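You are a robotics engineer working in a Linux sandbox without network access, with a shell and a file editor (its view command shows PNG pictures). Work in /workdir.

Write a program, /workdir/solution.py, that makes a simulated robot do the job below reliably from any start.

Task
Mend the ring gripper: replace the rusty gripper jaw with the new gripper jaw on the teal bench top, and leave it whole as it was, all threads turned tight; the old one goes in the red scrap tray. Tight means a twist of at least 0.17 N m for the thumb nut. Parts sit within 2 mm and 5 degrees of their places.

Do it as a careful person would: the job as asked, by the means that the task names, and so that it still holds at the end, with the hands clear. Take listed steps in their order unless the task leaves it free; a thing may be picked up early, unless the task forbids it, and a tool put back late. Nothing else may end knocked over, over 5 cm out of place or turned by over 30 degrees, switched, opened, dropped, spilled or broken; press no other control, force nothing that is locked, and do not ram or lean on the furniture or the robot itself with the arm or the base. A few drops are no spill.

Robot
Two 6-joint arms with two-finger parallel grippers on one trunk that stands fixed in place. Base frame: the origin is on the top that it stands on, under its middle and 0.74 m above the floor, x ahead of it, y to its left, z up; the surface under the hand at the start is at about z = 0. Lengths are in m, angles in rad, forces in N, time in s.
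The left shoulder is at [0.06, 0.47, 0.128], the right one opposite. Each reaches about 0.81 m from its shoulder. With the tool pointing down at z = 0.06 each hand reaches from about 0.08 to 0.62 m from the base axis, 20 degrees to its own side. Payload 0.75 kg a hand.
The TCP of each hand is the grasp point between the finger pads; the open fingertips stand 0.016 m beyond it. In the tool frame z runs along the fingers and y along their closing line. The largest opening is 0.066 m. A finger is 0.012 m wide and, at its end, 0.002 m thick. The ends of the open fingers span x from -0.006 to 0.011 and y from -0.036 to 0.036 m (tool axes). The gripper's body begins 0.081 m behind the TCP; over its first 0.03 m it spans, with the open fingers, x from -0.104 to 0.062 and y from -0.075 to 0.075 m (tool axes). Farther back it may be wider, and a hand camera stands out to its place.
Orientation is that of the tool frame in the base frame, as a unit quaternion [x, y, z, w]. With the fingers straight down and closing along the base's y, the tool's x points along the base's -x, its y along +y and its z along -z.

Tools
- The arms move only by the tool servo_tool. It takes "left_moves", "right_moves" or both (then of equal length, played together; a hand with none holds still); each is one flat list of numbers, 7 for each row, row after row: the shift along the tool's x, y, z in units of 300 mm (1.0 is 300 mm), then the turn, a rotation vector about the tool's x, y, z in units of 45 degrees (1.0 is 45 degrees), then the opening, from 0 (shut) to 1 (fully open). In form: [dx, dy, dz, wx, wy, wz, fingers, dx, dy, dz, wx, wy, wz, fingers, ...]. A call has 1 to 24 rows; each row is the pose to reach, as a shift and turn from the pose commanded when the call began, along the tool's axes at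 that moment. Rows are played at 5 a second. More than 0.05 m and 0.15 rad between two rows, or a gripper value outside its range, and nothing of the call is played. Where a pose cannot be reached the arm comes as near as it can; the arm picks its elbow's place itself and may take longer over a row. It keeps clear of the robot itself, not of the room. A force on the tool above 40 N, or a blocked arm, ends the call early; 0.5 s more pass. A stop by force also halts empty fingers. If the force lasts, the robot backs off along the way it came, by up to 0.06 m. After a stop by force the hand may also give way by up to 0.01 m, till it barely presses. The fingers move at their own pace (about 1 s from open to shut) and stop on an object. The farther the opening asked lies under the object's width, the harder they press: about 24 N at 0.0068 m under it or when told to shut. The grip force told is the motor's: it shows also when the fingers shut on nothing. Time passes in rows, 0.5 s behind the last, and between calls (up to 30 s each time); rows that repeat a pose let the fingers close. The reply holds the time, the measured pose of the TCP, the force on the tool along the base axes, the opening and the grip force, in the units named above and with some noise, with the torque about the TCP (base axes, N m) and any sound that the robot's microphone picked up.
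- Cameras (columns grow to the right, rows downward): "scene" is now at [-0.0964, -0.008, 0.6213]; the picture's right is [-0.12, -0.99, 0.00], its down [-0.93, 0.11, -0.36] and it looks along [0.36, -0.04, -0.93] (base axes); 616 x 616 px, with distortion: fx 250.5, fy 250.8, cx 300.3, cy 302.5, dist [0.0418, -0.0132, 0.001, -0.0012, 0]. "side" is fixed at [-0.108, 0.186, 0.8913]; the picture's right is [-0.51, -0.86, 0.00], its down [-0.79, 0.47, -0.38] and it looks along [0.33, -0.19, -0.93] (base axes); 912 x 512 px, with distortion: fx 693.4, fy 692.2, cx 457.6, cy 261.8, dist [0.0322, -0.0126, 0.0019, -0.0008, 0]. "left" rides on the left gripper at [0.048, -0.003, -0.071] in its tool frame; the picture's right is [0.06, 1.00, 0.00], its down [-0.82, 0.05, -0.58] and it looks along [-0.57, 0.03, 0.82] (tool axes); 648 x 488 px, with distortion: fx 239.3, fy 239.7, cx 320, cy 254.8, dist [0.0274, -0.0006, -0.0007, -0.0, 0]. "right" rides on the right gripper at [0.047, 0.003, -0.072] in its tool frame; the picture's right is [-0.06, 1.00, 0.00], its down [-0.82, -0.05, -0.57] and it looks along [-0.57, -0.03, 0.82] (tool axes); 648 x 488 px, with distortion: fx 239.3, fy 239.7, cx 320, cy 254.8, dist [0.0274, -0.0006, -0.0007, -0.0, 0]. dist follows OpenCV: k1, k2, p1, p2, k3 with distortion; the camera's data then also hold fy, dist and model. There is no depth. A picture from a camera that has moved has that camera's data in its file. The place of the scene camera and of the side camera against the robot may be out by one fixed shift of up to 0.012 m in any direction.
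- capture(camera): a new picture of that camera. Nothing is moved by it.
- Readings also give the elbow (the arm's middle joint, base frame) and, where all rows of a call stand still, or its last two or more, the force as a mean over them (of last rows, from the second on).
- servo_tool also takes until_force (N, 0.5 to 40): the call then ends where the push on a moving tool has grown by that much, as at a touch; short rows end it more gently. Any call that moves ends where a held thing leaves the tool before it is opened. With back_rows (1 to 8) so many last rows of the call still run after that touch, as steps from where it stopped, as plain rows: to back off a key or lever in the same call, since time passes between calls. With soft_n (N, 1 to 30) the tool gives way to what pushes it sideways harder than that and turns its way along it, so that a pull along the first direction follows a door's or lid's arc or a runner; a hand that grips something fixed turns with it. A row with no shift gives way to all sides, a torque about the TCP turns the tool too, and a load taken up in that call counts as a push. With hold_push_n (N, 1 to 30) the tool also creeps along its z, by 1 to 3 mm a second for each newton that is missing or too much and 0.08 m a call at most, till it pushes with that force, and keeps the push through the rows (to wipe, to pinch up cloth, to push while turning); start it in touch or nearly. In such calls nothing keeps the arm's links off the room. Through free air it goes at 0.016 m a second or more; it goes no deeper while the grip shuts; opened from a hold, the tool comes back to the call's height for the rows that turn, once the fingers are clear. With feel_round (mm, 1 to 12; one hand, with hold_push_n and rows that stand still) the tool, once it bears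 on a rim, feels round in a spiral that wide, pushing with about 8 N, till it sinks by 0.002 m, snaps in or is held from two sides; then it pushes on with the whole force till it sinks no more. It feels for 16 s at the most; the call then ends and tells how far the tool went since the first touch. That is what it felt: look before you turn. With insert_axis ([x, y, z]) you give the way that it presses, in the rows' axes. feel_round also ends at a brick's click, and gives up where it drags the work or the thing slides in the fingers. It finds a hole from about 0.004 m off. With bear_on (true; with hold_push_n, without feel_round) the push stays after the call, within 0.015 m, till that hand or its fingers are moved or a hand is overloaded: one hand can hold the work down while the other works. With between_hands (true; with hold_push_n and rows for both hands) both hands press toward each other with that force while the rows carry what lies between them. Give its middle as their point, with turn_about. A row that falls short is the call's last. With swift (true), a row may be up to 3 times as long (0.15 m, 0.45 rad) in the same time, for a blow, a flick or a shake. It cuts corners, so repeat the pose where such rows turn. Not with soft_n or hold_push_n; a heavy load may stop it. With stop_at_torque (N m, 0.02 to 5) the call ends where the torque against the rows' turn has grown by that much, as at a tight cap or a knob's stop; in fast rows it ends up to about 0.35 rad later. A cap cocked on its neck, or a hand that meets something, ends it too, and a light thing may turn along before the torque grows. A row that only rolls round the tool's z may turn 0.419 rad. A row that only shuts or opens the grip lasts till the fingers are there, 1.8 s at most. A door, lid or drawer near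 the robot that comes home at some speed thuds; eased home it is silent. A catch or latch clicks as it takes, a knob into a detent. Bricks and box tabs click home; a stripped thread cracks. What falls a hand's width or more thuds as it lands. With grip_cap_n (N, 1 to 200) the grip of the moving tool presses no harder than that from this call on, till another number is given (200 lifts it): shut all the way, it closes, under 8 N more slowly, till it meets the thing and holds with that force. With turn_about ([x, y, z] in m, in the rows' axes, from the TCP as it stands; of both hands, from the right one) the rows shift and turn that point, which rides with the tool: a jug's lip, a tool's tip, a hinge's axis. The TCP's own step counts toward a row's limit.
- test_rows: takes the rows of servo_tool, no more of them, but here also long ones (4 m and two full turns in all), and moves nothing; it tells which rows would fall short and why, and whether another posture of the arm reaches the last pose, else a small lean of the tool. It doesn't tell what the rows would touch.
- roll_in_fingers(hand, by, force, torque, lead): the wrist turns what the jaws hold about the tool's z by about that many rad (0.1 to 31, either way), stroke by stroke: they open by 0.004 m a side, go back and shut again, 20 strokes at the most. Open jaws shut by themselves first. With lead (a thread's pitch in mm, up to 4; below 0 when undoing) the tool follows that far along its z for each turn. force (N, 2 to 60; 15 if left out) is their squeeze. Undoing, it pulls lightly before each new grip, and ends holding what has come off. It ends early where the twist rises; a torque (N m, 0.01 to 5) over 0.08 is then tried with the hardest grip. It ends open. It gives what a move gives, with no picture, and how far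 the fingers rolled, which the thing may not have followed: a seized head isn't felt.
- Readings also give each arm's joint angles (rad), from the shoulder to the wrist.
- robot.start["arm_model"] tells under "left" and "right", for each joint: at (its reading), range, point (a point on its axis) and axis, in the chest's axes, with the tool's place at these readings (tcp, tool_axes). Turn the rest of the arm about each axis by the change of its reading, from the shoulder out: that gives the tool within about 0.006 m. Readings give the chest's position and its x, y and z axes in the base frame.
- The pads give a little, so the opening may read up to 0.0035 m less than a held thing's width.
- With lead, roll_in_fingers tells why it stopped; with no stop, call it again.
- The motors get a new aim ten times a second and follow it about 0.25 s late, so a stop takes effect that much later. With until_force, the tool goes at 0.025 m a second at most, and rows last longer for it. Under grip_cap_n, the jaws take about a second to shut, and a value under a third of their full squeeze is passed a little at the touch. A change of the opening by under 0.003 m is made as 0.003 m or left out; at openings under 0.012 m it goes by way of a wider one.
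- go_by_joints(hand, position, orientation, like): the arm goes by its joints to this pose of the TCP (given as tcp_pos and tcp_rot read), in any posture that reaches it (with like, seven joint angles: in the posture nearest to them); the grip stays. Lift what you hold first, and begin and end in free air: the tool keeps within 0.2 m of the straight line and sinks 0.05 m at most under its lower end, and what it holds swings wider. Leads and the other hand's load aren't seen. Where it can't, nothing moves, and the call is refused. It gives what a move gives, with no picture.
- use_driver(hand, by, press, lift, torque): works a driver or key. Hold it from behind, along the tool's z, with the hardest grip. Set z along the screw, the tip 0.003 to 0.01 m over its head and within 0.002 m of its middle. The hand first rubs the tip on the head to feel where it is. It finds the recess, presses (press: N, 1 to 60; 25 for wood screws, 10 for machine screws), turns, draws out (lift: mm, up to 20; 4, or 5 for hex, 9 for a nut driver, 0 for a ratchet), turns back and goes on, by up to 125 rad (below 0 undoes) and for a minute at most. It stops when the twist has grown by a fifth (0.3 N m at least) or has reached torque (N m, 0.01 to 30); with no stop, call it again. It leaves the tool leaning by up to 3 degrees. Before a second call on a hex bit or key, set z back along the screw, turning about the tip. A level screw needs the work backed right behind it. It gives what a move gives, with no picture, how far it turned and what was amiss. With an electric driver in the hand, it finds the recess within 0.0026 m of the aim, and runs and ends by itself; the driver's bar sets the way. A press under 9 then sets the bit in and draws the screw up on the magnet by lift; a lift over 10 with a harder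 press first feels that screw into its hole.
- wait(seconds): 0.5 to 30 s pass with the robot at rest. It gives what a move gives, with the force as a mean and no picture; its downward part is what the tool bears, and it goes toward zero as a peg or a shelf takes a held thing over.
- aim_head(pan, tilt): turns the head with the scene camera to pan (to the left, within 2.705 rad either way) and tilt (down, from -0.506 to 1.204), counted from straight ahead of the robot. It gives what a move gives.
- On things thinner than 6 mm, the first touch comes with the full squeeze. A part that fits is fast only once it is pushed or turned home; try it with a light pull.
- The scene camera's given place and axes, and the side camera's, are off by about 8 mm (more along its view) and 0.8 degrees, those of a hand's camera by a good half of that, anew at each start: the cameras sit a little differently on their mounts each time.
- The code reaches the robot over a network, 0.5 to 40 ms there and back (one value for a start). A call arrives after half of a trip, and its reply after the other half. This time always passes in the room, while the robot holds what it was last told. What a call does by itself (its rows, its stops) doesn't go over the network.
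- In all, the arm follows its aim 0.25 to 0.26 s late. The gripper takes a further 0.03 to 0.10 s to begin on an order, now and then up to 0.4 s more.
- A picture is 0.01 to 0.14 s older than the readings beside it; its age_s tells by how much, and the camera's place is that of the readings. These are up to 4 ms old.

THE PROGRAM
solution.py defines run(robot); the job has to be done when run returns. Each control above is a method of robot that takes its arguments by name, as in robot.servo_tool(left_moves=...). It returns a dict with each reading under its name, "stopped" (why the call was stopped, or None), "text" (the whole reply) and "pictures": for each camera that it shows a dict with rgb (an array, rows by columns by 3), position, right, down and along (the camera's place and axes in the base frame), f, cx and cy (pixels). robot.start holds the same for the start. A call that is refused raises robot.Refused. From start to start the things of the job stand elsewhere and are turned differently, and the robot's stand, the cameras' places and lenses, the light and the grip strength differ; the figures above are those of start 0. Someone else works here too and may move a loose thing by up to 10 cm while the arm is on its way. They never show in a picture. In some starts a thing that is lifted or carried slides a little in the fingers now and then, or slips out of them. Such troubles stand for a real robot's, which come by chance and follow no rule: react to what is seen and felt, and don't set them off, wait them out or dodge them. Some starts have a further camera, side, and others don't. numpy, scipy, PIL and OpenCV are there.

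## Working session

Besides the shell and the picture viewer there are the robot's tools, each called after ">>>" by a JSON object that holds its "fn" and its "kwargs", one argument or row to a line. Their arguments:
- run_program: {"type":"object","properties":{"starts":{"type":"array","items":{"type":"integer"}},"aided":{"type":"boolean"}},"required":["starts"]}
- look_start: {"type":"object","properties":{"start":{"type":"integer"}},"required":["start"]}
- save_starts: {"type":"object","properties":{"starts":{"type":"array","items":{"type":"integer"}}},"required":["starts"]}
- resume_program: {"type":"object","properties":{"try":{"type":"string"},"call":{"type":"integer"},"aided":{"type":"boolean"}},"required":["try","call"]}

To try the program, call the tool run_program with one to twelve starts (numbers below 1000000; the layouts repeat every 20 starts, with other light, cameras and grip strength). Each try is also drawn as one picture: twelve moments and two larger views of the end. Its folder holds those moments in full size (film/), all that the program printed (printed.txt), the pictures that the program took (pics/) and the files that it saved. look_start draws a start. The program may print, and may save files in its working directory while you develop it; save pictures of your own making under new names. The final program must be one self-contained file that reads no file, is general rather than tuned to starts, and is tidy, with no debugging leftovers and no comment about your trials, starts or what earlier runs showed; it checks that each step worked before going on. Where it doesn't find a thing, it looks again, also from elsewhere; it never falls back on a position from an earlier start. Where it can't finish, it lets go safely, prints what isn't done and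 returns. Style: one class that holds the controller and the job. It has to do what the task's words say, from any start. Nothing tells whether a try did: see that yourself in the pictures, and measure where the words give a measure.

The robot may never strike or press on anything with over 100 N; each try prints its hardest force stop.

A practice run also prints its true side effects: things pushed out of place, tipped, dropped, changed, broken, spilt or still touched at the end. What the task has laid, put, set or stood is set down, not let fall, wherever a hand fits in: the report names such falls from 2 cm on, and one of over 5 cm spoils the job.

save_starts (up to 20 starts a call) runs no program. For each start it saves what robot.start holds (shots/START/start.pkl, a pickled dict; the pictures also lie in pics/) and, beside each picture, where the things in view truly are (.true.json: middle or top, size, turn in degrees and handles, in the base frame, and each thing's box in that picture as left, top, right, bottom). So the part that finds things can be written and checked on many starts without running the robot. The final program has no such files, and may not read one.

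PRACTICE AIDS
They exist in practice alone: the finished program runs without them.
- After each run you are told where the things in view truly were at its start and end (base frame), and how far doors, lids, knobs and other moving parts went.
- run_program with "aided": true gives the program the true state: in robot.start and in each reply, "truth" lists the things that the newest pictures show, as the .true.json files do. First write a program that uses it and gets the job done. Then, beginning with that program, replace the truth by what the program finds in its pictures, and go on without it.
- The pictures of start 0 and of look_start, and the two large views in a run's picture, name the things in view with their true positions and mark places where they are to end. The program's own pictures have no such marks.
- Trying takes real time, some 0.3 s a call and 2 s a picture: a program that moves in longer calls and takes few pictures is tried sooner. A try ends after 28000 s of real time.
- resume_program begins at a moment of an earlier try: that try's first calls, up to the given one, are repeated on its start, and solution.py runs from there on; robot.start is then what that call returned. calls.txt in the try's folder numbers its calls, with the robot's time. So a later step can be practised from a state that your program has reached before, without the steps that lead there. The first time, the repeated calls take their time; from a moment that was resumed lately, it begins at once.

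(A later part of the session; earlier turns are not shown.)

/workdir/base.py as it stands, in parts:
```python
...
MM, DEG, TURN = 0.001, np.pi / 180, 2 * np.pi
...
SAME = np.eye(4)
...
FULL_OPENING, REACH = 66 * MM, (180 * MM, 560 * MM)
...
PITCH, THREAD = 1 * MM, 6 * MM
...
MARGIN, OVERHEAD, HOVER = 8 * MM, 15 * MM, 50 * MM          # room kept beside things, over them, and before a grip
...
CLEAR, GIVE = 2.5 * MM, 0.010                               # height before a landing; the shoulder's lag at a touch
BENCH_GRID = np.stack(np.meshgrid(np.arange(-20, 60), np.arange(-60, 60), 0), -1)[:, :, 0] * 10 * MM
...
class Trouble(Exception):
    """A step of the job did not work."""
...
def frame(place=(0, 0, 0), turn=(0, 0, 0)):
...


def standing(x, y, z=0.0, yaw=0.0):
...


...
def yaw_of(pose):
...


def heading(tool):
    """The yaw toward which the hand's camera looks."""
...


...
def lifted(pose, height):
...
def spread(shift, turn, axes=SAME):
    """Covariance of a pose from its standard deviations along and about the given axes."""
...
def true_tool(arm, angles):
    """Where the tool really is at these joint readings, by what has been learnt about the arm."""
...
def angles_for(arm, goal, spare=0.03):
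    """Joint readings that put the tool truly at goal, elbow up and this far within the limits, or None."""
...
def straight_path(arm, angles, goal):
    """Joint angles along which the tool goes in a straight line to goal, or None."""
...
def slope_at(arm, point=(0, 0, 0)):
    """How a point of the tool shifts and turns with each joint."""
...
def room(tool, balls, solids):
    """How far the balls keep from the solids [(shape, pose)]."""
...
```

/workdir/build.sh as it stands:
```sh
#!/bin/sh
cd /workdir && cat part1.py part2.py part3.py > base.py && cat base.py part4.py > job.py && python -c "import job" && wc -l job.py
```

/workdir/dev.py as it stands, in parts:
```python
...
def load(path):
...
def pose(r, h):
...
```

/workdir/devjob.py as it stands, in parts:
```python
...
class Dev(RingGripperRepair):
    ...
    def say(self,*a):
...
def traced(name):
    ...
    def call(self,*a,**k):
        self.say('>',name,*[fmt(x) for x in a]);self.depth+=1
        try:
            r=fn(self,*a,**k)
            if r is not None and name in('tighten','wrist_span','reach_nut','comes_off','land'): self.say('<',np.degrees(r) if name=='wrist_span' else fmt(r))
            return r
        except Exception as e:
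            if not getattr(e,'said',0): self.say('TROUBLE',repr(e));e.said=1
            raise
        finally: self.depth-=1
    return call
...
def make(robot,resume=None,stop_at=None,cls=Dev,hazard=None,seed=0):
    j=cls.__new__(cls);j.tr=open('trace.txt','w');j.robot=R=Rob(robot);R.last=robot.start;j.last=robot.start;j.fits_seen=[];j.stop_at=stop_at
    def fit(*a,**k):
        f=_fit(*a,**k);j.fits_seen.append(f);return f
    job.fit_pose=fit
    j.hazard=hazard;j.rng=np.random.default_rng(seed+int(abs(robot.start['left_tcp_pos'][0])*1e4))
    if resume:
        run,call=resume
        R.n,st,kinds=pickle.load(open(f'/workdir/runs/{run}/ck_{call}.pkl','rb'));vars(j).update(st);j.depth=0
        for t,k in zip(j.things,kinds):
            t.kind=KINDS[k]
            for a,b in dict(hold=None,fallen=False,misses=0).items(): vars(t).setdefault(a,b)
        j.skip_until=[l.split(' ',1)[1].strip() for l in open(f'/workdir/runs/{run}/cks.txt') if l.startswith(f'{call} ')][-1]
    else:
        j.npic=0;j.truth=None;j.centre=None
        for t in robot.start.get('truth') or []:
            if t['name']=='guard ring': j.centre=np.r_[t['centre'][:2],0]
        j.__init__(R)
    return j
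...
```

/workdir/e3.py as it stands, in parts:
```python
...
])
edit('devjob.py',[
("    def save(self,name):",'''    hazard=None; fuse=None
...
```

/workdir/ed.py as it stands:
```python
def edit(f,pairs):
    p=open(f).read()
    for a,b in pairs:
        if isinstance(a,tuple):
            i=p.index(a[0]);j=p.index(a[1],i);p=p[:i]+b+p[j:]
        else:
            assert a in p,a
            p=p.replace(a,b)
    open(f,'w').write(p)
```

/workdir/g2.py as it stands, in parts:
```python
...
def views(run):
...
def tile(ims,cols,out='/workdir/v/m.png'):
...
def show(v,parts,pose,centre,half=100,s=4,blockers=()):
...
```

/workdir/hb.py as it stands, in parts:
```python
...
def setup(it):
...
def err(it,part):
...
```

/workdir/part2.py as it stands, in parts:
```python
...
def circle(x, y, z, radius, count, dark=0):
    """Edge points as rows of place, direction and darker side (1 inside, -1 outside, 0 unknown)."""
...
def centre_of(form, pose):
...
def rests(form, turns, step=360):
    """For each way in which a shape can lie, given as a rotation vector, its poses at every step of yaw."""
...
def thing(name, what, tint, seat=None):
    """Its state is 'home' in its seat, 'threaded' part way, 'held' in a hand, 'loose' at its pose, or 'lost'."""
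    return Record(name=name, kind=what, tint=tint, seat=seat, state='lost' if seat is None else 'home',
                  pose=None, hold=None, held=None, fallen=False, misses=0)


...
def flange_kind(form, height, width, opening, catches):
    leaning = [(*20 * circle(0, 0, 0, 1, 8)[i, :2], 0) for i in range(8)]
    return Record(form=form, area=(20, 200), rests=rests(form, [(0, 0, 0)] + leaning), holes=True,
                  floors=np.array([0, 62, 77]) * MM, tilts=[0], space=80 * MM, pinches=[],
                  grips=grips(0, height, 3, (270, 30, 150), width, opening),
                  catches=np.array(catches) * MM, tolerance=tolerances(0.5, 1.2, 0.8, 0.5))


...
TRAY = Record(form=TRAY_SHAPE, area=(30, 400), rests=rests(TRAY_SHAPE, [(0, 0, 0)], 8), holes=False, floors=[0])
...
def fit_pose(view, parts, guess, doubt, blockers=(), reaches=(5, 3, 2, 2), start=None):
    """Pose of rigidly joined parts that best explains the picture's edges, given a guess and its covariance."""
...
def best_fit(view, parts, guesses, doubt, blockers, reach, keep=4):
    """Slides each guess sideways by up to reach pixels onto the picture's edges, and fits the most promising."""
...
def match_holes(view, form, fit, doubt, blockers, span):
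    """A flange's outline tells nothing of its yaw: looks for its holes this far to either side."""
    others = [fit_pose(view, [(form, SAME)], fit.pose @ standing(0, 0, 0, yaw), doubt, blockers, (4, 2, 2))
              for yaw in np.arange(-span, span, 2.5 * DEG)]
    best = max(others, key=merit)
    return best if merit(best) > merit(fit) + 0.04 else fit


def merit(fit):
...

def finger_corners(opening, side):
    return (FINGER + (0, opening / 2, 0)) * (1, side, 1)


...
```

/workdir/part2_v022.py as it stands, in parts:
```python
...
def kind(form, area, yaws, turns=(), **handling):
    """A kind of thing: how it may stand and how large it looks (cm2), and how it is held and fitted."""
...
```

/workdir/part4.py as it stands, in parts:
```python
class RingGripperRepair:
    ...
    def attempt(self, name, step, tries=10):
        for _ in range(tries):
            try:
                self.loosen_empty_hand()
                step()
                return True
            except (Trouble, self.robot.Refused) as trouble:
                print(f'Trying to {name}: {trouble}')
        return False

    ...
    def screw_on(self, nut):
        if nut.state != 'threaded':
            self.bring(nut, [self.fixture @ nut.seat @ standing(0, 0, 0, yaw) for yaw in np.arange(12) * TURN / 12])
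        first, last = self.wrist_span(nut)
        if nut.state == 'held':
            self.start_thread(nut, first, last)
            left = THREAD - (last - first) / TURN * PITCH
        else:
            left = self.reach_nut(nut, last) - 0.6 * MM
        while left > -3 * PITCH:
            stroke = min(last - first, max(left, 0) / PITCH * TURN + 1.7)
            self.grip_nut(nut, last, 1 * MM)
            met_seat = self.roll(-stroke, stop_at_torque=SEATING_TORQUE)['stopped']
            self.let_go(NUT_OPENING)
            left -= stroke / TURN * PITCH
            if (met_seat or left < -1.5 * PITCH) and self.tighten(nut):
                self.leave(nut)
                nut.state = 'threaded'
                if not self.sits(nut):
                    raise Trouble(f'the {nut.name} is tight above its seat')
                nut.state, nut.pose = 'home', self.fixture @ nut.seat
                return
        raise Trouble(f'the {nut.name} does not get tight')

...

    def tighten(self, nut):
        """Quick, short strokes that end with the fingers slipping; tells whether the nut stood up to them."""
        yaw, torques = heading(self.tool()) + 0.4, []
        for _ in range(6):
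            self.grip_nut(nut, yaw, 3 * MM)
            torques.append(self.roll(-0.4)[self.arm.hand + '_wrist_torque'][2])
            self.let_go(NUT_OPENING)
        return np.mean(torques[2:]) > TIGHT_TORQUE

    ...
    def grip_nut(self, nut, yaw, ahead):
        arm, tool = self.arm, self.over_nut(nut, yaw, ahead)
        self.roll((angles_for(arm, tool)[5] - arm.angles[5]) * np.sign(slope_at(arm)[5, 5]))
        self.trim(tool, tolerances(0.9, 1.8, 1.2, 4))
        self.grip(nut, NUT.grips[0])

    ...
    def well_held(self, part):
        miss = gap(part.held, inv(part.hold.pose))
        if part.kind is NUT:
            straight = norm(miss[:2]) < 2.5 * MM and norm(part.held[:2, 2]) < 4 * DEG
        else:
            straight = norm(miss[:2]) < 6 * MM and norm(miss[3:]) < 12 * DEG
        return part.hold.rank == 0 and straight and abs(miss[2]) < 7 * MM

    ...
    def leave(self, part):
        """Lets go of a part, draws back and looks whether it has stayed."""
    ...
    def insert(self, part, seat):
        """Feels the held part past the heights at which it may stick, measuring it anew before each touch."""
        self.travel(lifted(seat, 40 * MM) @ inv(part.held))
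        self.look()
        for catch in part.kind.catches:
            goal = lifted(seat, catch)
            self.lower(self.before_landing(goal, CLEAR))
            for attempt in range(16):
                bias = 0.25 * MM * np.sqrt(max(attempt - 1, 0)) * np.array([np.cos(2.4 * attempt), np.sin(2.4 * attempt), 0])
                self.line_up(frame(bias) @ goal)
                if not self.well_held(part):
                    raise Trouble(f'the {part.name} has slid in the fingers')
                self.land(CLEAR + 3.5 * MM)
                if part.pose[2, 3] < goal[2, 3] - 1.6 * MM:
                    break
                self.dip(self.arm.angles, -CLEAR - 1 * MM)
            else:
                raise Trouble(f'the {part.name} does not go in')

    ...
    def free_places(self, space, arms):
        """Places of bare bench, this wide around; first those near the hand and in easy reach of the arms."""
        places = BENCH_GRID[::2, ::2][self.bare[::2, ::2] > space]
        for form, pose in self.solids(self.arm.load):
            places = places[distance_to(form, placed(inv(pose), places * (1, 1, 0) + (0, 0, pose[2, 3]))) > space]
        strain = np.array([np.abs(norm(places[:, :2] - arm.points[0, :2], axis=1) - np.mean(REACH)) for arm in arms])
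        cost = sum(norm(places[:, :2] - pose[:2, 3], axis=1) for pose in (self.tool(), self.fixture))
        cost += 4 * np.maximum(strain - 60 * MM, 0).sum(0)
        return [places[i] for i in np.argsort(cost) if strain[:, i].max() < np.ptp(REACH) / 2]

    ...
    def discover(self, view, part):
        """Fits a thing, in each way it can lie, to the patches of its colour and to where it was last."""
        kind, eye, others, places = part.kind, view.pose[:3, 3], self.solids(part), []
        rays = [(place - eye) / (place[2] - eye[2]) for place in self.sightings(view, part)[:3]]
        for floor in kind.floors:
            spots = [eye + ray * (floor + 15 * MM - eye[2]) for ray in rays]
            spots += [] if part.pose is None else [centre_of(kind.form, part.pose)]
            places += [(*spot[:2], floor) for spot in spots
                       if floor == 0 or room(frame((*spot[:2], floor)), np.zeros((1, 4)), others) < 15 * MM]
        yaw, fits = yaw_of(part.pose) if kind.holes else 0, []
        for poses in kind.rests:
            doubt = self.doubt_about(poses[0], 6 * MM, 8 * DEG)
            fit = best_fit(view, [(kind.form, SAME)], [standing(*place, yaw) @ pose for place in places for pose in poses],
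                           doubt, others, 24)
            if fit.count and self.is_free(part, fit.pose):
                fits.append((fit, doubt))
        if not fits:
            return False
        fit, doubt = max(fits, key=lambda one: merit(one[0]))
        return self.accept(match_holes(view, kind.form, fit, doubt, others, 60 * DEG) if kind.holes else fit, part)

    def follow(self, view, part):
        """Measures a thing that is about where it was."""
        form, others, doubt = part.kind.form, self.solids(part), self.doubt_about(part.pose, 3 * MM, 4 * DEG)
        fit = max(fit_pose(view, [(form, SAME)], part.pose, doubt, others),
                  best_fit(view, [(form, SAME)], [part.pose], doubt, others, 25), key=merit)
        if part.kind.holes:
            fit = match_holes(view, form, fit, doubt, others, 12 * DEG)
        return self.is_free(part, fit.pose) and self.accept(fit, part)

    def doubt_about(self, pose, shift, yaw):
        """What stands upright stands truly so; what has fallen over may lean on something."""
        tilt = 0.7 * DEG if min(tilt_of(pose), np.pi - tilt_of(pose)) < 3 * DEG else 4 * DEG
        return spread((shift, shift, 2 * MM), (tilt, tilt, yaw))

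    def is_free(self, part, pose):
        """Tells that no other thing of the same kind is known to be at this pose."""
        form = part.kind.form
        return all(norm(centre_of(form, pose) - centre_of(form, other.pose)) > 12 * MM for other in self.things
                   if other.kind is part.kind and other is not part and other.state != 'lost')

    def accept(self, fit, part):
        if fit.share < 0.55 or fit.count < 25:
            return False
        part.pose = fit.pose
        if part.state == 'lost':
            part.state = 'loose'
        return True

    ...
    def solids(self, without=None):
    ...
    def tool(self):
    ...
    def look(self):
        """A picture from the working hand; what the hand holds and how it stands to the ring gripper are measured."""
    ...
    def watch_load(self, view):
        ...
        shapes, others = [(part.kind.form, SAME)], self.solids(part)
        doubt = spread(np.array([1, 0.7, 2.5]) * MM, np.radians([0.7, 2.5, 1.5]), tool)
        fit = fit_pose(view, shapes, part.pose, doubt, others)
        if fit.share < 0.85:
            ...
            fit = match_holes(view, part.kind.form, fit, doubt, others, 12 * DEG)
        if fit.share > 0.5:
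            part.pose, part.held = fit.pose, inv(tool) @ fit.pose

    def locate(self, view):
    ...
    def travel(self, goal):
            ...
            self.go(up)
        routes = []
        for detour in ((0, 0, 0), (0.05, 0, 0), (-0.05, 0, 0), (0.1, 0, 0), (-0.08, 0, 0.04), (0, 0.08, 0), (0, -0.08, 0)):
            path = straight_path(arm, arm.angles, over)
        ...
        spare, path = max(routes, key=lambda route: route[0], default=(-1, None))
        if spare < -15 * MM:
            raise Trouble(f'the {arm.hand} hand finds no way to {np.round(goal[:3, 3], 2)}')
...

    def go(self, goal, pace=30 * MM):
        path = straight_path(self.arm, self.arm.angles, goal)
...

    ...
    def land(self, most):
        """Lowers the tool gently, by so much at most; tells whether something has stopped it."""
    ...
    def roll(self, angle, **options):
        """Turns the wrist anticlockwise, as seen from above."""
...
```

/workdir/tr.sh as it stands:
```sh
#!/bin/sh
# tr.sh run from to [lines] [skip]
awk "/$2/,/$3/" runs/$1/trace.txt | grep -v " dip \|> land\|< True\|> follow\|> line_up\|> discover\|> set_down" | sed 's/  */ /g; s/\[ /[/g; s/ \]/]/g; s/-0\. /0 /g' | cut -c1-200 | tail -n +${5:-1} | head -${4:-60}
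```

```bash
cd /workdir && python - <<'E'
from ed import edit
edit('part4.py',[
(("        doubt = spread(np.array([1, 0.7, 2.5])","        if part.kind.holes:\n            fit = match_holes(view, part.kind.form, fit, doubt, others, 12"),
"""        doubt = spread(np.array([1, 0.7, 2]) * MM, np.radians([0.7, 1.5, 1.5]), tool)
        fit, *slid = (fit_pose(view, shapes, lifted(part.pose, -slide * MM), doubt, others) for slide in (0, 3.5, 7, -3.5))
        fit = better(fit, max(slid, key=merit), 0.03)
        if fit.share < 0.72:
            pivoted = [tool @ frame((0, 0, z * MM), (0, pitch * DEG, 0)) @ part.held
                       for z in range(-8, 21, 2) for pitch in (0, -6, 6, -13, 13)]
            fit = better(fit, best_fit(view, shapes, pivoted, doubt, others, 14, 10), 0.07)
"""),
])
edit('part2.py',[
("""    best = max(others, key=merit)
    return best if merit(best) > merit(fit) + 0.04 else fit
""","""    return better(fit, max(others, key=merit), 0.04)
"""),
("""def finger_corners(""","""def better(fit, rival, margin):
    return rival if merit(rival) > merit(fit) + margin else fit


def finger_corners("""),
])
E
./build.sh; python hb3.py jaw; python hb3.py nut; python hb.py jaw; python hb.py nut
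```

```text
1533 job.py
-14 0.65 | -8 0.94 | -5 0.92 | -3.5 0.97 | -2 0.9 | 2 0.92 | 4 0.96 | 106 0.53 | 114 0.68 | 711 0.20s each
-14 0.93 | -8 0.95 | -5 0.96 | -3.5 0.98 | -2 0.94 | 2 0.98 | 4 0.99 | 106 0.88 | 114 0.96 | 1836 0.15s each
514 bad 50 median [0.4 0.5 0.6 0.6] share [0.7, 0.77, 0.85] count 122.0 19s
step scatter 50/90% [0.13, 0.09, 0.16, 0.15, 0.13] [0.51, 0.3, 0.72, 0.93, 0.39]
('021_start9', 'new jaw') [49, 50, 51, 52, 56, 57, 61, 62, 65] [ -0.5   0.9   8.7 -15. ] 0.77/78 [-6.5  0.7 34.8] [15.7 -1.3]
('022_start3', 'rusty jaw') [32, 36, 37, 38, 41, 46, 47, 50, 51, 55, 59, 61, 69, 70, 71, 75] [ 0.4 -1.5  2.3 -3.7] 0.80/114 [ 6.2 -0.3 26. ] [-3.7  0.2]
('022_start4', 'rusty jaw') [42, 53, 54] [ 0.7 -2.4  0.5 -1.1] 0.86/119 [ 6.7  0.  24. ] [-1.8  0.3]
('022_start6', 'rusty jaw') [37, 38, 39, 46, 53, 55, 60, 62, 67, 69, 74] [-5.4  1.9 -0.5  0.2] 0.86/130 [ 6.   0.2 24.2] [-0.6  0.2]
('023_start2', 'new jaw') [48, 49, 50, 51, 52, 53, 65, 66] [-1.1 -9.4 -2.4 14. ] 0.22/29 [ 1.3  0.9 23.4] [0.5 0.2]
('023_start4', 'new jaw') [61, 62] [ 0.6  4.3 16.8 -5.2] 0.64/57 [-3.9  0.5 35.9] [16.9 -0.9]
('023_start6', 'rusty jaw') [38] [-6.3  1.6 -0.3 -0.8] 0.79/125 [ 2.1  0.1 23.2] [-1. -0.]
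218 bad 11 median [0.4 0.4 0.4 0.4] share [0.7, 0.73, 0.79] count 42.0 7s
step scatter 50/90% [0.08, 0.04, 0.17, 0.11, 0.11] [0.23, 0.12, 0.46, 0.49, 0.34]
('021_start8', 'thumb nut 1') [7] [ 2.1 -0.4  0.8  0.7] 0.72/39 [ 1.5  0.2 29.5] [-1.   0.3]
('022_start4', 'thumb nut 2') [12] [-2.3 -0.4 -1.3  0.5] 0.81/42 [ 0.3  0.2 28.9] [2.2 0.1]
('022_start4', 'thumb nut 3') [17] [-2.1  0.6  0.6 -0.3] 0.76/41 [ 1.4  0.5 29.1] [ 0.3 -0.8]
('022_start6', 'thumb nut 1') [7] [ 0.2  2.3  1.  -0.5] 0.82/46 [ 2.   0.1 27.6] [ 0.6 -0.3]
('022_start6', 'thumb nut 3') [17] [ 2.1  0.5 -0.5 -0.2] 0.79/44 [ 1.   0.1 30. ] [ 1.1 -0.1]
('022_start8', 'thumb nut 1') [7] [-0.1  0.5  2.2  0.3] 0.81/46 [ 0.7 -0.1 29.3] [0.1 0.1]
('023_start0', 'thumb nut 2') [12] [-0.5 -2.2 -0.3  0.5] 0.82/45 [ 0.9  0.5 30.4] [ 0.8 -0.1]
('023_start4', 'thumb nut 2') [13] [ 0.2 -2.1 -0.1 -0.2] 0.72/38 [ 1.5 -0.  31.1] [-0.3  0.6]
('023_start4', 'thumb nut 3') [116] [-1.9  0.7 -0.6  2. ] 0.95/59 [-23.2   0.1  10.6] [57.3  0. ]
('023_start6', 'thumb nut 3') [17, 87] [ 2.4  0.7 -0.6 -0.2] 0.81/46 [-0.   0.1 29.5] [ 0.2 -0.1]
```

```bash
cd /workdir
python - <<'E'
from ed import edit
edit('part4.py',[
# load sureness
("""        if fit.share > 0.5:
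            part.pose, part.held = fit.pose, inv(tool) @ fit.pose
""","""        part.seen = fit.share > 0.58
        if part.seen:
            part.pose, part.held = fit.pose, inv(tool) @ fit.pose
"""),
("        return part.hold.rank == 0 and straight and abs(miss[2]) < 7 * MM","        return part.seen and part.hold.rank == 0 and straight and abs(miss[2]) < 7 * MM"),
# follow
(("        form, others, doubt = part.kind.form, self.solids(part), self.doubt_about(part.pose, 3 * MM, 4 * DEG)","        if part.kind.holes:\n            fit = match_holes(view, form"),
"""        form, others, doubt = part.kind.form, self.solids(part), self.doubt_about(part.pose, 3 * MM, 4 * DEG)
        fit = max(fit_pose(view, [(form, SAME)], part.pose, doubt, others),
                  best_fit(view, [(form, SAME)], [part.pose], doubt, others, 25), key=merit)
        if fit.share < 0.72 and part.kind is not TRAY:
            doubt, centre = spread(3 * MM, 4 * DEG), frame(centre_of(form, SAME))
            tilts = [(0, 0, 0), *np.vstack([circle(0, 0, 0, tilt * DEG, 8)[:, :3] for tilt in (8, 16)])]
            leaning = [lifted(part.pose @ centre @ frame(turn=tilt) @ inv(centre), rise * MM)
                       for tilt in tilts for rise in (-5, 0, 5)]
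            fit = better(fit, best_fit(view, [(form, SAME)], leaning, doubt, others, 30, 8), 0.07)
"""),
# insert: look after a landing that went in
("""                self.land(CLEAR + 3.5 * MM)
                if part.pose[2, 3] < goal[2, 3] - 1.6 * MM:
                    break
""","""                self.land(CLEAR + 3.5 * MM)
                if part.pose[2, 3] < goal[2, 3] - 1.6 * MM:
                    self.look()
                    if part.pose[2, 3] < goal[2, 3] - 1 * MM:
                        break
"""),
# nut
("""            if (met_seat or left < -1.5 * PITCH) and self.tighten(nut):
                self.leave(nut)
""","""            if (met_seat or left < -1.5 * PITCH) and self.tighten(nut, (first + last) / 2):
                nut.pose = self.fixture @ nut.seat
                self.leave(nut)
"""),
("    def tighten(self, nut):","    def tighten(self, nut, yaw):"),
("        yaw, torques = heading(self.tool()) + 0.4, []\n","        torques = []\n"),
("self.grip_nut(nut, yaw, 3 * MM)","self.grip_nut(nut, yaw + 0.2, 3 * MM)"),
("""        self.roll((angles_for(arm, tool)[5] - arm.angles[5]) * np.sign(slope_at(arm)[5, 5]))
""","""        angles = angles_for(arm, tool)
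        if angles is None:
            raise Trouble(f'the wrist does not reach round the {nut.name}')
        self.roll((angles[5] - arm.angles[5]) * np.sign(slope_at(arm)[5, 5]))
"""),
# routes
(("        routes = []\n","        if spare < -15 * MM:"),
"""        spare, path = -1, None
        for route in self.routes(over):
            rooms = [room(true_tool(arm, angles), balls, self.furniture) for angles in [arm.angles] + route]
            squeeze = min(rooms) - min(rooms[0], rooms[-1], 3 * MARGIN + slack)
            if squeeze > spare:
                spare, path = squeeze, route
            if spare > -2 * MM:
                break
"""),
("""    def go(self, goal, pace=30 * MM):""","""    def routes(self, goal):
        \"\"\"Paths of joint angles to goal: the straight one, then ever longer ones that turn the hand at a place between.\"\"\"
        arm, start = self.arm, self.tool()
        ends = np.array([start[:3, 3], goal[:3, 3]])
        places = BENCH_GRID[::5, ::5].reshape(-1, 3) + (0, 0, ends[:, 2].max())
        places = places[np.abs(norm(places[:, :2] - arm.points[0, :2], axis=1) - np.mean(REACH)) < 0.12]
        places = places[np.argsort(norm(places[:, None] - ends, axis=2).sum(1))[:40]]
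        for stops in [[]] + [[frame(place - pose[:3, 3]) @ pose for pose in (start, goal)] for place in places]:
            path = [arm.angles]
            for stop in stops + [goal]:
                leg = path and straight_path(arm, path[-1], stop)
                path = leg and path + leg
            if path:
                yield path[1:]

    def go(self, goal, pace=30 * MM):"""),
("        cost += 4 * np.maximum(strain - 60 * MM, 0).sum(0)\n","""        cost += 4 * np.maximum(strain - 60 * MM, 0).sum(0) + 4 * np.maximum(0.06 - places[:, 0], 0)
        cost += 4 * np.maximum(0.17 - norm(places, axis=1), 0)
"""),
("except (Trouble, self.robot.Refused) as trouble:","except Exception as trouble:"),
])
edit('part2.py',[
("pose=None, hold=None, held=None, fallen=False, misses=0)","pose=None, hold=None, held=None, seen=True, fallen=False, misses=0)"),
("    leaning = [(*20 * circle(0, 0, 0, 1, 8)[i, :2], 0) for i in range(8)]\n    return Record(form=form, area=(20, 200), rests=rests(form, [(0, 0, 0)] + leaning), holes=True,",
 "    leaning = [turn for tilt in (9, 20) for turn in circle(0, 0, 0, tilt, 8)[:, :3]]\n    return Record(form=form, area=(20, 200), rests=rests(form, [(0, 0, 0)] + leaning), holes=True,"),
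])
edit('devjob.py',[("dict(hold=None,fallen=False,misses=0)","dict(hold=None,fallen=False,misses=0,seen=True)"),
("            if not getattr(e,'said',0): self.say('TROUBLE',repr(e));e.said=1","            if not getattr(e,'said',0):\n                self.say('TROUBLE',repr(e));e.said=1\n                if not isinstance(e,(Trouble,SystemExit)): traceback.print_exc()")])
E
./build.sh; cat > fb.py <<'E'
"""fb.py run name n... : follow() offline on logged looks (prior = logged pose)"""
from hb import *
from g2 import show,tile
from dev import load
run,name=sys.argv[1:3];L=load('runs/'+run);centre=[np.r_[t['centre'][:2],0] for t in L[0][2]['truth'] if t['name']=='guard ring'][0]
want=[int(x.rstrip('d')) for x in sys.argv[3:]];ims=[]
for kind,a,b,c in L:
    if kind=='capture': last=b
    elif kind=='mark' and a=='look' and b['n'] in want:
        it=dict(b,picture=last['pictures'][b['hand']],truth=last.get('truth'),centre=centre)
        j,v=setup(it);part=[t for t in j.things if t.name==name][0];j.furniture=[]
        for t in j.things: t.tint='brass' if 'nut' in t.name else 'orange' if 'ring' in t.name else 'red' if 'tray' in t.name else 'rust' if 'rusty' in t.name else 'steel'
        acc=j.accept
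        def accept(f,p): print(f'{f.share:.2f}/{f.count}',end=' ');return acc(f,p)
        j.accept=accept;t=time.time()
        ok=j.discover(v,part) if f"{b['n']}d" in sys.argv else j.follow(v,part)
        print(b['n'],ok,err(it,part),f'{time.time()-t:.1f}s')
        ims.append(show(v,[(part.kind.form,SAME)],part.pose,centre_of(part.kind.form,SAME)*1e3,*((200,1) if part.kind.holes else (66,3)),j.solids(part)))
tile(ims,min(4,len(ims)))
E
python fb.py 023_start2 "new jaw" 45 46 47 54 55 56; ./tr.sh 023_start4 "== take off the jaw cover" "== find the rusty" 40 | grep "accept\|TROUBLE\|look"
```

```text
1557 job.py
0.73/119 45 True [ 0.36 -0.34 -1.    0.18] 0.4s
0.66/88 46 True [ 0.03  3.75 -4.28 12.57] 0.5s
0.71/119 47 True [ 0.01  1.01 -0.02  1.75] 0.4s
0.65/96 54 True [-0.16  0.34 -1.41 12.87] 0.4s
0.89/102 55 True [0.2  0.57 1.21 1.2 ] 0.4s
0.59/92 56 True [ 0.14  1.3   2.09 -1.01] 0.4s
 325 434.3 look#25 loc=True 0.84/464 corr [0.1 -0.2 -0.1 0. 0. -0.]
 331 439.1 look#26 loc=True 0.80/343 corr [-0.3 -0.1 0.2 0. -0.1 -0.1]
 338 445.2 look#27 loc=True 0.71/116 corr [-0.2 0.2 -0.2 0.1 0 0.]
 340 448.6 TROUBLE Trouble('the jaw cover slipped out of the fingers')
 345 456.0 look#28 loc=True 0.79/157 corr [-0.4 0.3 -0.1 0.1 0. 0.]
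 345 456.0 accept jaw cover False 0.44/84 [4.5 -23.5 -92.9 -24.3 -1. -2.9] at [55.8 117.1 15.6 -24.8 5.3 26.7] 
 347 457.6 look#29 loc=True 0.78/163 corr [0 0.1 0.5 -0.1 -0.1 0.1]
 347 457.6 accept jaw cover False 0.44/88 [4.5 -25.1 -93.3 -23.3 -1.7 -2.6] at [55.9 115.5 15.3 -24. 4.3 27.] 
 351 465.5 look#30 loc=True 0.78/167 corr [-0.1 0.4 -0.1 0.1 0 0.1]
 351 465.5 accept jaw cover False 0.39/78 [4. -25.5 -90.7 -19.1 -4. -1.] at [55.4 115.2 17.9 -20.6 0.9 28.6] 
 353 467.9 look#31 loc=True 0.78/427 corr [0.1 -0.9 0. -0.2 0.1 -0.3]
 353 467.9 accept jaw cover False 0.62/8 [2. 9.3 -90.4 8.1 19.8 -1.9] at [53.4 149.9 18.2 12.2 17.1 27.8] 
 355 469.9 look#32 loc=True 0.83/317 corr [-0.1 0. -0.1 0.2 0.1 0.1]
 355 469.9 accept jaw cover False 0.36/78 [0.8 -25.6 -90. 7.1 18.9 0.2] at [52.2 115. 18.6 11. 16.5 30.] 
 358 472.8 look#33 loc=True 0.89/538 corr [0.2 0. 0.1 -0.1 0.1 0.]
 358 472.8 accept jaw cover False 0.40/62 [0.9 -25.3 -107.6 1.8 -0.1 -0.6] at [52.2 115.3 1. 0.9 -0.6 29.4] 
```

```bash
cd /workdir && python fb.py 023_start4 "jaw cover" 28d 29d 30d 32d 33d 34d 35d 36d; ./tr.sh 023_start4 "== screw on the thumb nut 3" "== check" 200 | grep -v "roll\|look#\|travel" | head -60
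```

```text
0.64/112 28 True [ 5.32 -5.1  -0.4  -7.33] 1.1s
0.57/101 29 True [ 5.6  -5.25  0.46 -9.93] 1.3s
0.34/63 30 False [  9.72 -32.78 -99.56   9.12] 1.4s
0.47/47 32 False [  9.72 -32.78 -99.56   9.12] 1.2s
0.36/55 33 False [  9.72 -32.78 -99.56   9.12] 1.0s
0.60/28 34 True [ 11.87 -31.17  -9.59  -7.37] 1.1s
0.38/60 35 False [  9.72 -32.78 -99.56   9.12] 1.0s
0.39/45 36 False [  9.72 -32.78 -99.56   9.12] 0.7s
 880 1084.2 == screw on the thumb nut 3
 880 1084.2 > screw_on thumb nut 3
 880 1084.2 > bring thumb nut 3 .
 880 1084.2 > fetch thumb nut 3 .
 885 1094.1 accept thumb nut 3 False 0.09/7 [-2.4 2.5 -0.5 0 -0.1 0.] at [96.6 114.3 0.2 0 -0.1 0.3] 
 885 1094.1 accept thumb nut 3 False 0.10/8 [-5.5 -6. -0.6 -0.4 0 0.4] at [93.4 105.8 0.2 -0.4 -0.1 0.7] 
 885 1094.1 TROUBLE Trouble('the thumb nut 3 is not where it was')
 885 1094.1 > screw_on thumb nut 3
 885 1094.1 > bring thumb nut 3 .
 885 1094.1 > fetch thumb nut 3 .
 885 1094.1 > find thumb nut 3
 885 1094.1 > visit [299.7 139.5 0.]
 890 1103.7 accept thumb nut 3 True 0.73/69 [47.9 80.3 8.9 41. 81.4 -41.1] at [146.9 192.1 9.6 41.1 81.3 -40.8] true-est [-4.2 0.4 0.9] yaw -142.0 tilt 90/89
 895 1113.9 accept thumb nut 3 True 0.77/68 [-1. -0.6 0.9 0.4 0.3 0.5] at [145.9 191.5 10.5 41. 81.9 -40.4] true-est [-3.3 0.9 0.2] yaw -142.0 tilt 90/89
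 901 1118.8 accept thumb nut 3 True 0.89/76 [-0.3 0.2 1.1 -0.6 -0.5 0.1] at [145.7 191.8 11.7 40.5 81.2 -40.5] true-est [-3.1 0.7 -1.2] yaw -142.0 tilt 90/88
 905 1121.8 grip rank 90 lean 1 left [0.7 0.3 1.9 0. 0.9 2.9]
 load 0.87/52x2 held [-23.1 0.1 10.4] tilt [57.3 -0.2] true-est [-3.2 1.3 -0.8] yaw -142.0 tilt 90/89
 908 1124.9 > put_aside thumb nut 3 .
 load 0.95/57x2 held [-23.2 0.1 10.6] tilt [57.3 0.1] true-est [-2. 0.7 -0.6] yaw -7.0 tilt 90/88
 920 1142.6 > leave thumb nut 3
 924 1145.9 accept thumb nut 3 True 0.60/52 [6.7 -0.8 -1.1 -0.9 0.1 -0.5] at [103.1 113.3 10.4 -62.1 72.4 63.7] true-est [-2.6 0.9 0.3] yaw -7.0 tilt 90/89
 924 1145.9 > fetch thumb nut 3 .
 930 1156.3 accept thumb nut 3 True 0.72/63 [-0.2 0 -1. 0.3 0 0.4] at [102.8 113.3 9.5 -62.2 72. 64.] true-est [-2.3 0.9 1.1] yaw -7.0 tilt 90/89
 936 1161.2 accept thumb nut 3 True 0.91/79 [0.5 0.7 1.5 0.4 -0.1 0.5] at [103.4 114. 11. -62.3 71.5 64.6] true-est [-2.6 0.1 -0.5] yaw -7.0 tilt 90/88
 938 1162.8 grip rank 45 lean 43 left [0.5 0.2 2.3 1.3 0.7 0.8]
 load 0.88/53x2 held [24.3 0 28.1] tilt [-41. 0.] true-est [-1.8 0.2 0.1] yaw -7.0 tilt 90/89
 941 1165.9 > put_aside thumb nut 3 .
 load 0.78/47x2 held [23.1 0. 29.9] tilt [-38.9 0.1] true-est [-2.4 0.6 -0.5] yaw 169.0 tilt 3/3
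 954 1183.7 > leave thumb nut 3
 958 1187.3 accept thumb nut 3 True 0.90/76 [0.3 -0.2 -0.4 0.1 0.4 -0.1] at [80.1 131.8 0.4 -1.2 -0.1 -141.5] true-est [-2.4 0.1 -0.4] yaw 170.0 tilt 0/1
 958 1187.3 > fetch thumb nut 3 .
 964 1200.1 accept thumb nut 3 True 0.90/73 [-0.3 -0.3 -0.7 0.2 -0.1 -0.1] at [79.8 131.5 -0.2 -1. 0.1 -141.6] true-est [-2. 0.5 0.2] yaw 170.0 tilt 0/1
 970 1204.9 accept thumb nut 3 True 0.78/62 [-0.5 0 0.5 0.2 -0.6 -0.] at [79.3 131.4 0.3 -0.2 0.1 -141.6] true-est [-1.4 0.6 -0.3] yaw 170.0 tilt 0/0
 970 1204.9 grip rank 0 lean 1 left [0.9 0.3 1.9 0. 1. 2.6]
 load 0.82/41x2 held [0.9 -0.3 28.2] tilt [0.2 1.] true-est [-1.7 1.4 -0.6] yaw 170.0 tilt 0/0
 973 1208.6 > wrist_span thumb nut 3
 973 1208.6 < [130. 460.]
 973 1208.6 > start_thread thumb nut 3 2.269 8.029
 973 1208.6 > insert thumb nut 3 [239.4 4.7 69.]
 load 0.76/38x2 held [0.8 -0.3 28.3] tilt [0.2 1.1] to seat [2.4 0.6 39.1 0.7 0.4 -139.5] true-est [0. 0.6 -1.1] yaw 172.0 tilt 0/1
 load 0.78/38x2 held [0.9 -0.3 28.1] tilt [0.2 1.] to seat [0. -1.1 11.4 0.2 -0.7 -139.5] true-est [0.4 1. -0.4] yaw 172.0 tilt 1/1
 load 0.78/38x2 held [0.8 -0.3 28.1] tilt [0.3 1.1] to seat [-0.2 0.5 12. 0.6 0.6 -143.5] true-est [0.6 1.6 -0.] yaw 168.0 tilt 0/1
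 load 0.77/37x2 held [1. -0.3 27.9] tilt [0.1 1.2] to seat [0.5 -0.7 11.1 0.8 -0.2 -143.] true-est [0 0.8 -1.1] yaw 168.0 tilt 0/1
 995 1227.7 > comes_off thumb nut 3
 996 1228.5 < False
1034 1297.2 > tighten thumb nut 3
1072 1329.5 > leave thumb nut 3
1076 1332.9 accept thumb nut 3 True 0.89/73 [-0.1 1.2 -3.3 -0.7 -0.3 -0.3] at [38.9 -22.2 71.2 0.8 0.1 -112.6] true-est [0.2 0.3 -2.2] yaw 172.0 tilt 0/1
1076 1332.9 TROUBLE Trouble('the thumb nut 3 is tight above its seat')
1076 1332.9 > screw_on thumb nut 3
1076 1332.9 > wrist_span thumb nut 3
1076 1332.9 < [130. 460.]
1076 1332.9 > reach_nut thumb nut 3 8.029
1080 1341.9 accept thumb nut 3 True 0.93/76 [0.1 -0.9 -1.6 -0.1 0.1 -0.] at [39. -23.1 69.6 0.7 0 -112.7] true-est [0.1 1.2 -0.6] yaw 172.0 tilt 0/1
1084 1345.6 < 0.0005892
1089 1350.2 > tighten thumb nut 3
1089 1350.2 TROUBLE TypeError("'NoneType' object is not subscriptable")
```

```bash
cd /workdir && python fb.py 023_start4 "jaw cover" 28d 29d 30d 33d >/dev/null; python - <<'E'
from g2 import *
V=views('023_start4')
print([t for t in V[28].truth if t['name'] in('jaw cover','thumb nut')])
a=cv2.imread('v/m.png')
b=np.hstack([cv2.resize(V[i].rgb[...,::-1],(800,600)) for i in (30,33)])
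cv2.imwrite('v/m.png',np.vstack([cv2.resize(a[:,:800],(1600,800)),b]))
E
```

```text
[{'name': 'jaw cover', 'centre': [0.261, 0.138, 0.021], 'size': [0.11, 0.11, 0.024], 'yaw': -72.0, 'tilt': 10, 'foot_top_z': [-0.004, 0.046]}, {'name': 'thumb nut', 'centre': [0.353, 0.209, 0.011], 'size': [0.022, 0.022, 0.034], 'yaw': -142.0, 'tilt': 90, 'foot_top_z': [-0.001, 0.023]}, {'name': 'thumb nut', 'centre': [0.198, 0.163, 0.017], 'size': [0.022, 0.022, 0.034], 'yaw': 68.0, 'tilt': 0, 'foot_top_z': [0.0, 0.034]}, {'name': 'thumb nut', 'centre': [0.08, 0.08, 0.017], 'size': [0.022, 0.022, 0.034], 'yaw': -31.0, 'tilt': 0, 'foot_top_z': [0.0, 0.034]}]
```

View /workdir/v/m.png

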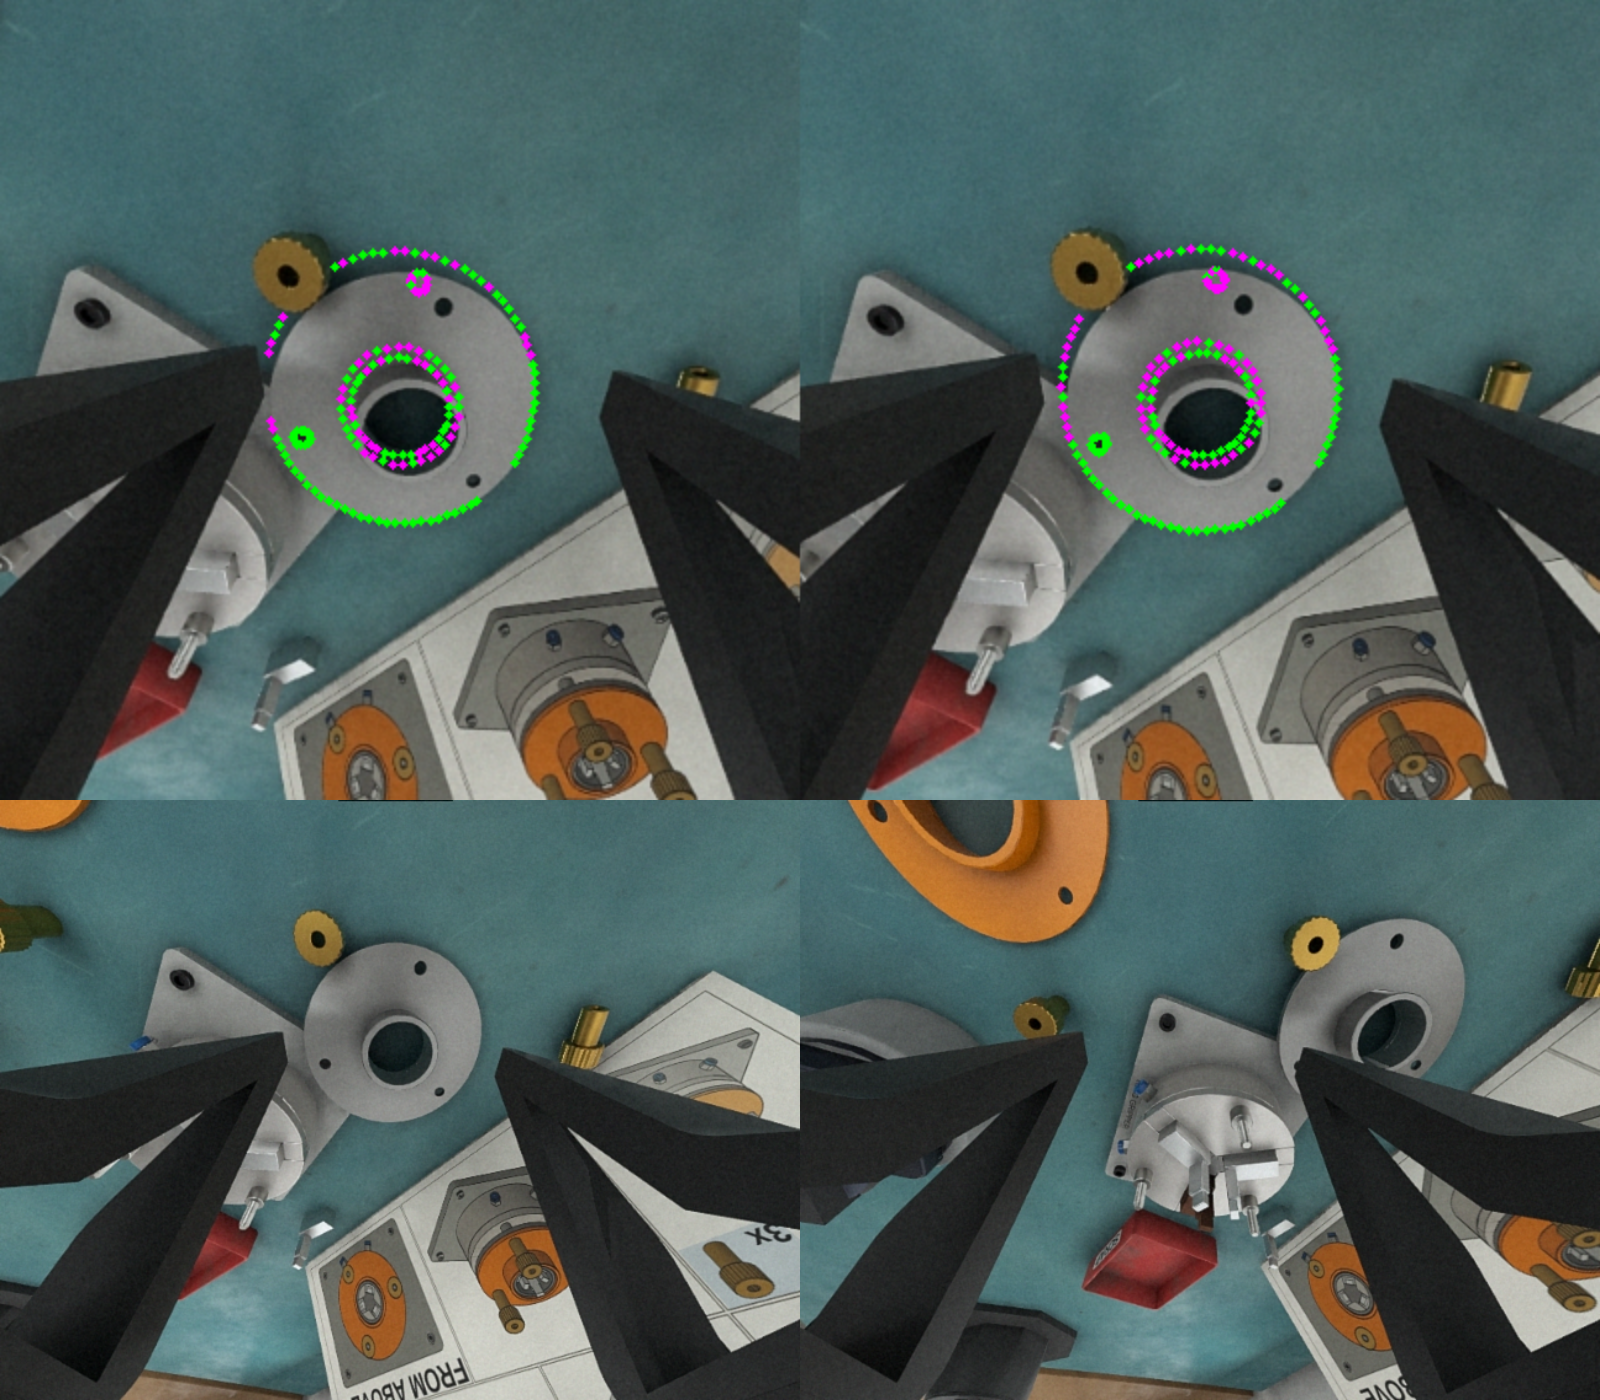

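```bash
cd /workdir && python - <<'E'
from ed import edit
edit('part4.py',[
(("        yaw, fits = yaw_of(part.pose) if kind.holes else 0, []","    def doubt_about("),
"""        yaw, fits = yaw_of(part.pose) if kind.holes else 0, []
        for poses in kind.rests:
            guesses = [standing(*place, yaw) @ pose for place in places for pose in poses]
            fit = best_fit(view, [(kind.form, SAME)], guesses, self.doubt_about(poses[0], 6 * MM, 8 * DEG), others,
                           50 if kind.holes else 24)
            if fit.count and self.is_free(part, fit.pose):
                fits.append(fit)
        return bool(fits) and self.accept(self.refine(view, part, max(fits, key=merit), 60 * DEG), part)

    def follow(self, view, part):
        \"\"\"Measures a thing that is about where it was.\"\"\"
        shapes, others, doubt = [(part.kind.form, SAME)], self.solids(part), self.doubt_about(part.pose, 3 * MM, 4 * DEG)
        fit = max(fit_pose(view, shapes, part.pose, doubt, others),
                  best_fit(view, shapes, [part.pose], doubt, others, 25), key=merit)
        return self.accept(self.refine(view, part, fit, 12 * DEG), part)

    def refine(self, view, part, fit, yaw_span):
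        \"\"\"Tries whether a poorly fitting thing rather leans, or lies higher or lower, and finds a flange's yaw.\"\"\"
        form, others = part.kind.form, self.solids(part)
        centre = frame(centre_of(form, SAME))
        tilts = [(0, 0, 0), *np.vstack([circle(0, 0, 0, tilt * DEG, 8)[:, :3] for tilt in (7, 15)])]
        for _ in range(3):
            if part.kind.holes:
                fit = match_holes(view, form, fit, self.doubt_about(fit.pose, 3 * MM, 4 * DEG), others, yaw_span)
            if fit.share > 0.74 or part.kind is TRAY:
                break
            guesses = [lifted(fit.pose @ centre @ frame(turn=tilt) @ inv(centre), rise * MM)
                       for tilt in tilts for rise in (-5, 0, 5)]
            rival = best_fit(view, [(form, SAME)], guesses, spread(3 * MM, 4 * DEG), others, 30, 8)
            if better(fit, rival, 0.06) is fit:
                break
            fit = rival
        return fit

"""),
("        if fit.share < 0.55 or fit.count < 25:\n","        if fit.share < 0.58 or fit.count < 25 or not self.is_free(part, fit.pose):\n"),
])
E
./build.sh;  python fb.py 023_start4 "jaw cover" 28d 29d 30d 32d 33d 34d 35d 36d;python fb.py 023_start2 "new jaw" 45 46 47 54 55 56
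```

```text
1564 job.py
0.91/164 28 True [-1.87  0.23 -0.18  0.71] 1.0s
0.90/164 29 True [-1.97  0.24 -0.28  0.67] 1.7s
0.91/172 30 True [-1.64 -0.01 -0.33  0.69] 1.2s
0.93/178 32 True [-1.81  0.03 -0.49  0.4 ] 1.7s
0.87/118 33 True [-2.56  0.    0.89  0.66] 1.4s
0.90/78 34 True [-2.2   0.2   0.64  0.39] 1.0s
0.44/53 35 False [  9.72 -32.78 -99.56   9.12] 1.0s
0.39/45 36 False [  9.72 -32.78 -99.56   9.12] 0.8s
0.67/109 45 True [ 0.41 -0.47 -1.37  0.14] 0.6s
0.66/88 46 True [ 0.03  3.75 -4.28 12.57] 0.4s
0.84/131 47 True [ 0.81  1.17  4.7  -6.68] 0.6s
0.65/96 54 True [-0.16  0.34 -1.41 12.87] 0.4s
0.87/101 55 True [0.19 0.5  0.92 1.21] 0.4s
0.64/100 56 True [0.28 0.85 3.71 3.25] 0.6s
```

```bash
cd /workdir && cat solution.py && timeout 900 python mock.py | cut -c1-170
```

```text
import sys; sys.path.insert(0,'/workdir')
from devjob import go
def run(robot): go(robot)
0 [149.9  29. ] l tray loose spans [330, 330, 330] | ring l0 l0 l0 r0 | slot l0 l0 r0 | tray r0 r0 | new l0 l0 l1 l1 | view True True free 377 245 2.0
1 [151.9  30. ] l tray loose spans [330, 330, 330] | ring l0 l0 l0 r0 | slot l0 l0 r0 r0 | tray r0 r0 | new l0 l0 l1 l1 | view True True free 372 246 1.9
2 [251.2 -69.1] r tray loose spans [329, 329, 330] | ring r0 r0 r0 | slot r0 r0 | tray r0 r0 | new r0 r1 r1 | view True True free 364 182 2.0
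3 [150.2 -71.8] r tray loose spans [330, 330, 330] | ring r0 r0 r0 l0 | slot r0 r0 | tray r0 r0 | new l0 l0 l1 l1 | view True True free 250 109 2.0
4 [200.4  27.7] l tray loose spans [320, 330, 330] | ring l0 l0 l0 r0 | slot l0 l0 r0 r0 | tray r0 r0 | new r0 r0 r1 | view True True free 448 291 2.0
5 [250.5 130.5] l tray loose spans [330, 330, 330] | ring l0 l0 l0 | slot l0 l0 | tray r0 r0 | new l0 l0 l1 l1 | view True True free 357 189 2.0
6 [250.8  33.4] l tray loose spans [330, 330, 330] | ring l0 l0 l0 r0 | slot l0 l0 r0 r0 | tray r0 r0 | new l0 l0 l1 l1 | view True True free 400 242 2.1
7 [251.   27.4] l tray loose spans [330, 330, 330] | ring l0 l0 l0 r0 | slot l0 l0 r0 r0 | tray r0 r0 | new l0 l0 l1 l1 | view True True free 443 311 2.1
8 [97.8 80.8] l tray loose spans [330, 109, 320] | ring l0 l0 l0 r0 | slot l0 r0 | tray r0 r0 | new l0 l1 l1 l45 | view True True free 331 201 2.1
9 [351.  130.8] l tray loose spans [329, 330, 329] | ring l0 l0 l0 | slot l0 l0 | tray r0 r0 | new l0 l1 l1 l45 | view True True free 354 177 2.0
10 [200.8  28.8] l tray loose spans [320, 330, 330] | ring l0 l0 l0 r0 | slot l0 l0 r0 r0 | tray r0 r0 | new l0 r0 l0 r0 | view True True free 411 263 2.2
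11 [199.7  81.5] l tray loose spans [330, 330, 330] | ring l0 l0 l0 | slot l0 l0 r0 r0 | tray r0 r0 | new l0 l0 l1 l1! | view True True free 315 174 2.0
12 [250.8  32. ] l tray loose spans [330, 330, 330] | ring l0 l0 l0 r0 | slot l0 l0 r0 r0 | tray r0 r0 | new l0 l0 l1 l1 | view True True free 467 315 2.0
13 [300.   79.6] l tray loose spans [330, 330, 330] | ring l0 l0 l0 | slot l0 l0 | tray r0 r0 l0 l0 | new r0 r0 r1 r1 | view True True free 399 286 1.9
14 [150.2 -20.9] r tray loose spans [320, 330, 330] | ring r0 r0 r0 l0 | slot r0 r0 l0 | tray r0 r0 | new l0 l0 l1 l1 | view True True free 332 168 2.0
15 [149.5  80.2] l tray loose spans [330, 330, 330] | ring l0 l0 l0 r0 | slot l0 l0 r0 | tray r0 r0 l0 l0 | new l0 l0 l1 l1 | view True True free 274 152 2.0
16 [251.1 -18.3] r tray loose spans [329, 319, 329] | ring r0 r0 r0 l0 | slot r0 r0 l0 l0 | tray r0 r0 | new l0 l0 l1 l45 | view True True free 381 170 1.9
17 [250.7  29.9] l tray loose spans [330, 330, 330] | ring l0 l0 l0 r0 | slot l0 l0 r0 r0 | tray r0 r0 | new l0 l0 l1 l1 | view True True free 357 184 2.0
18 [150.   29.2] l tray loose spans [330, 330, 330] | ring l0 l0 l0 r0 | slot l0 l0 r0 | tray r0 r0 | new l0 l0 l1 l1 | view True True free 325 191 2.0
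19 [200.4  80.5] l tray loose spans [330, 330, 330] | ring l0 l0 l0 | slot l0 l0 r0 r0 | tray r0 r0 | new l0 l1 l1 l45 | view True True free 340 191 2.0
```

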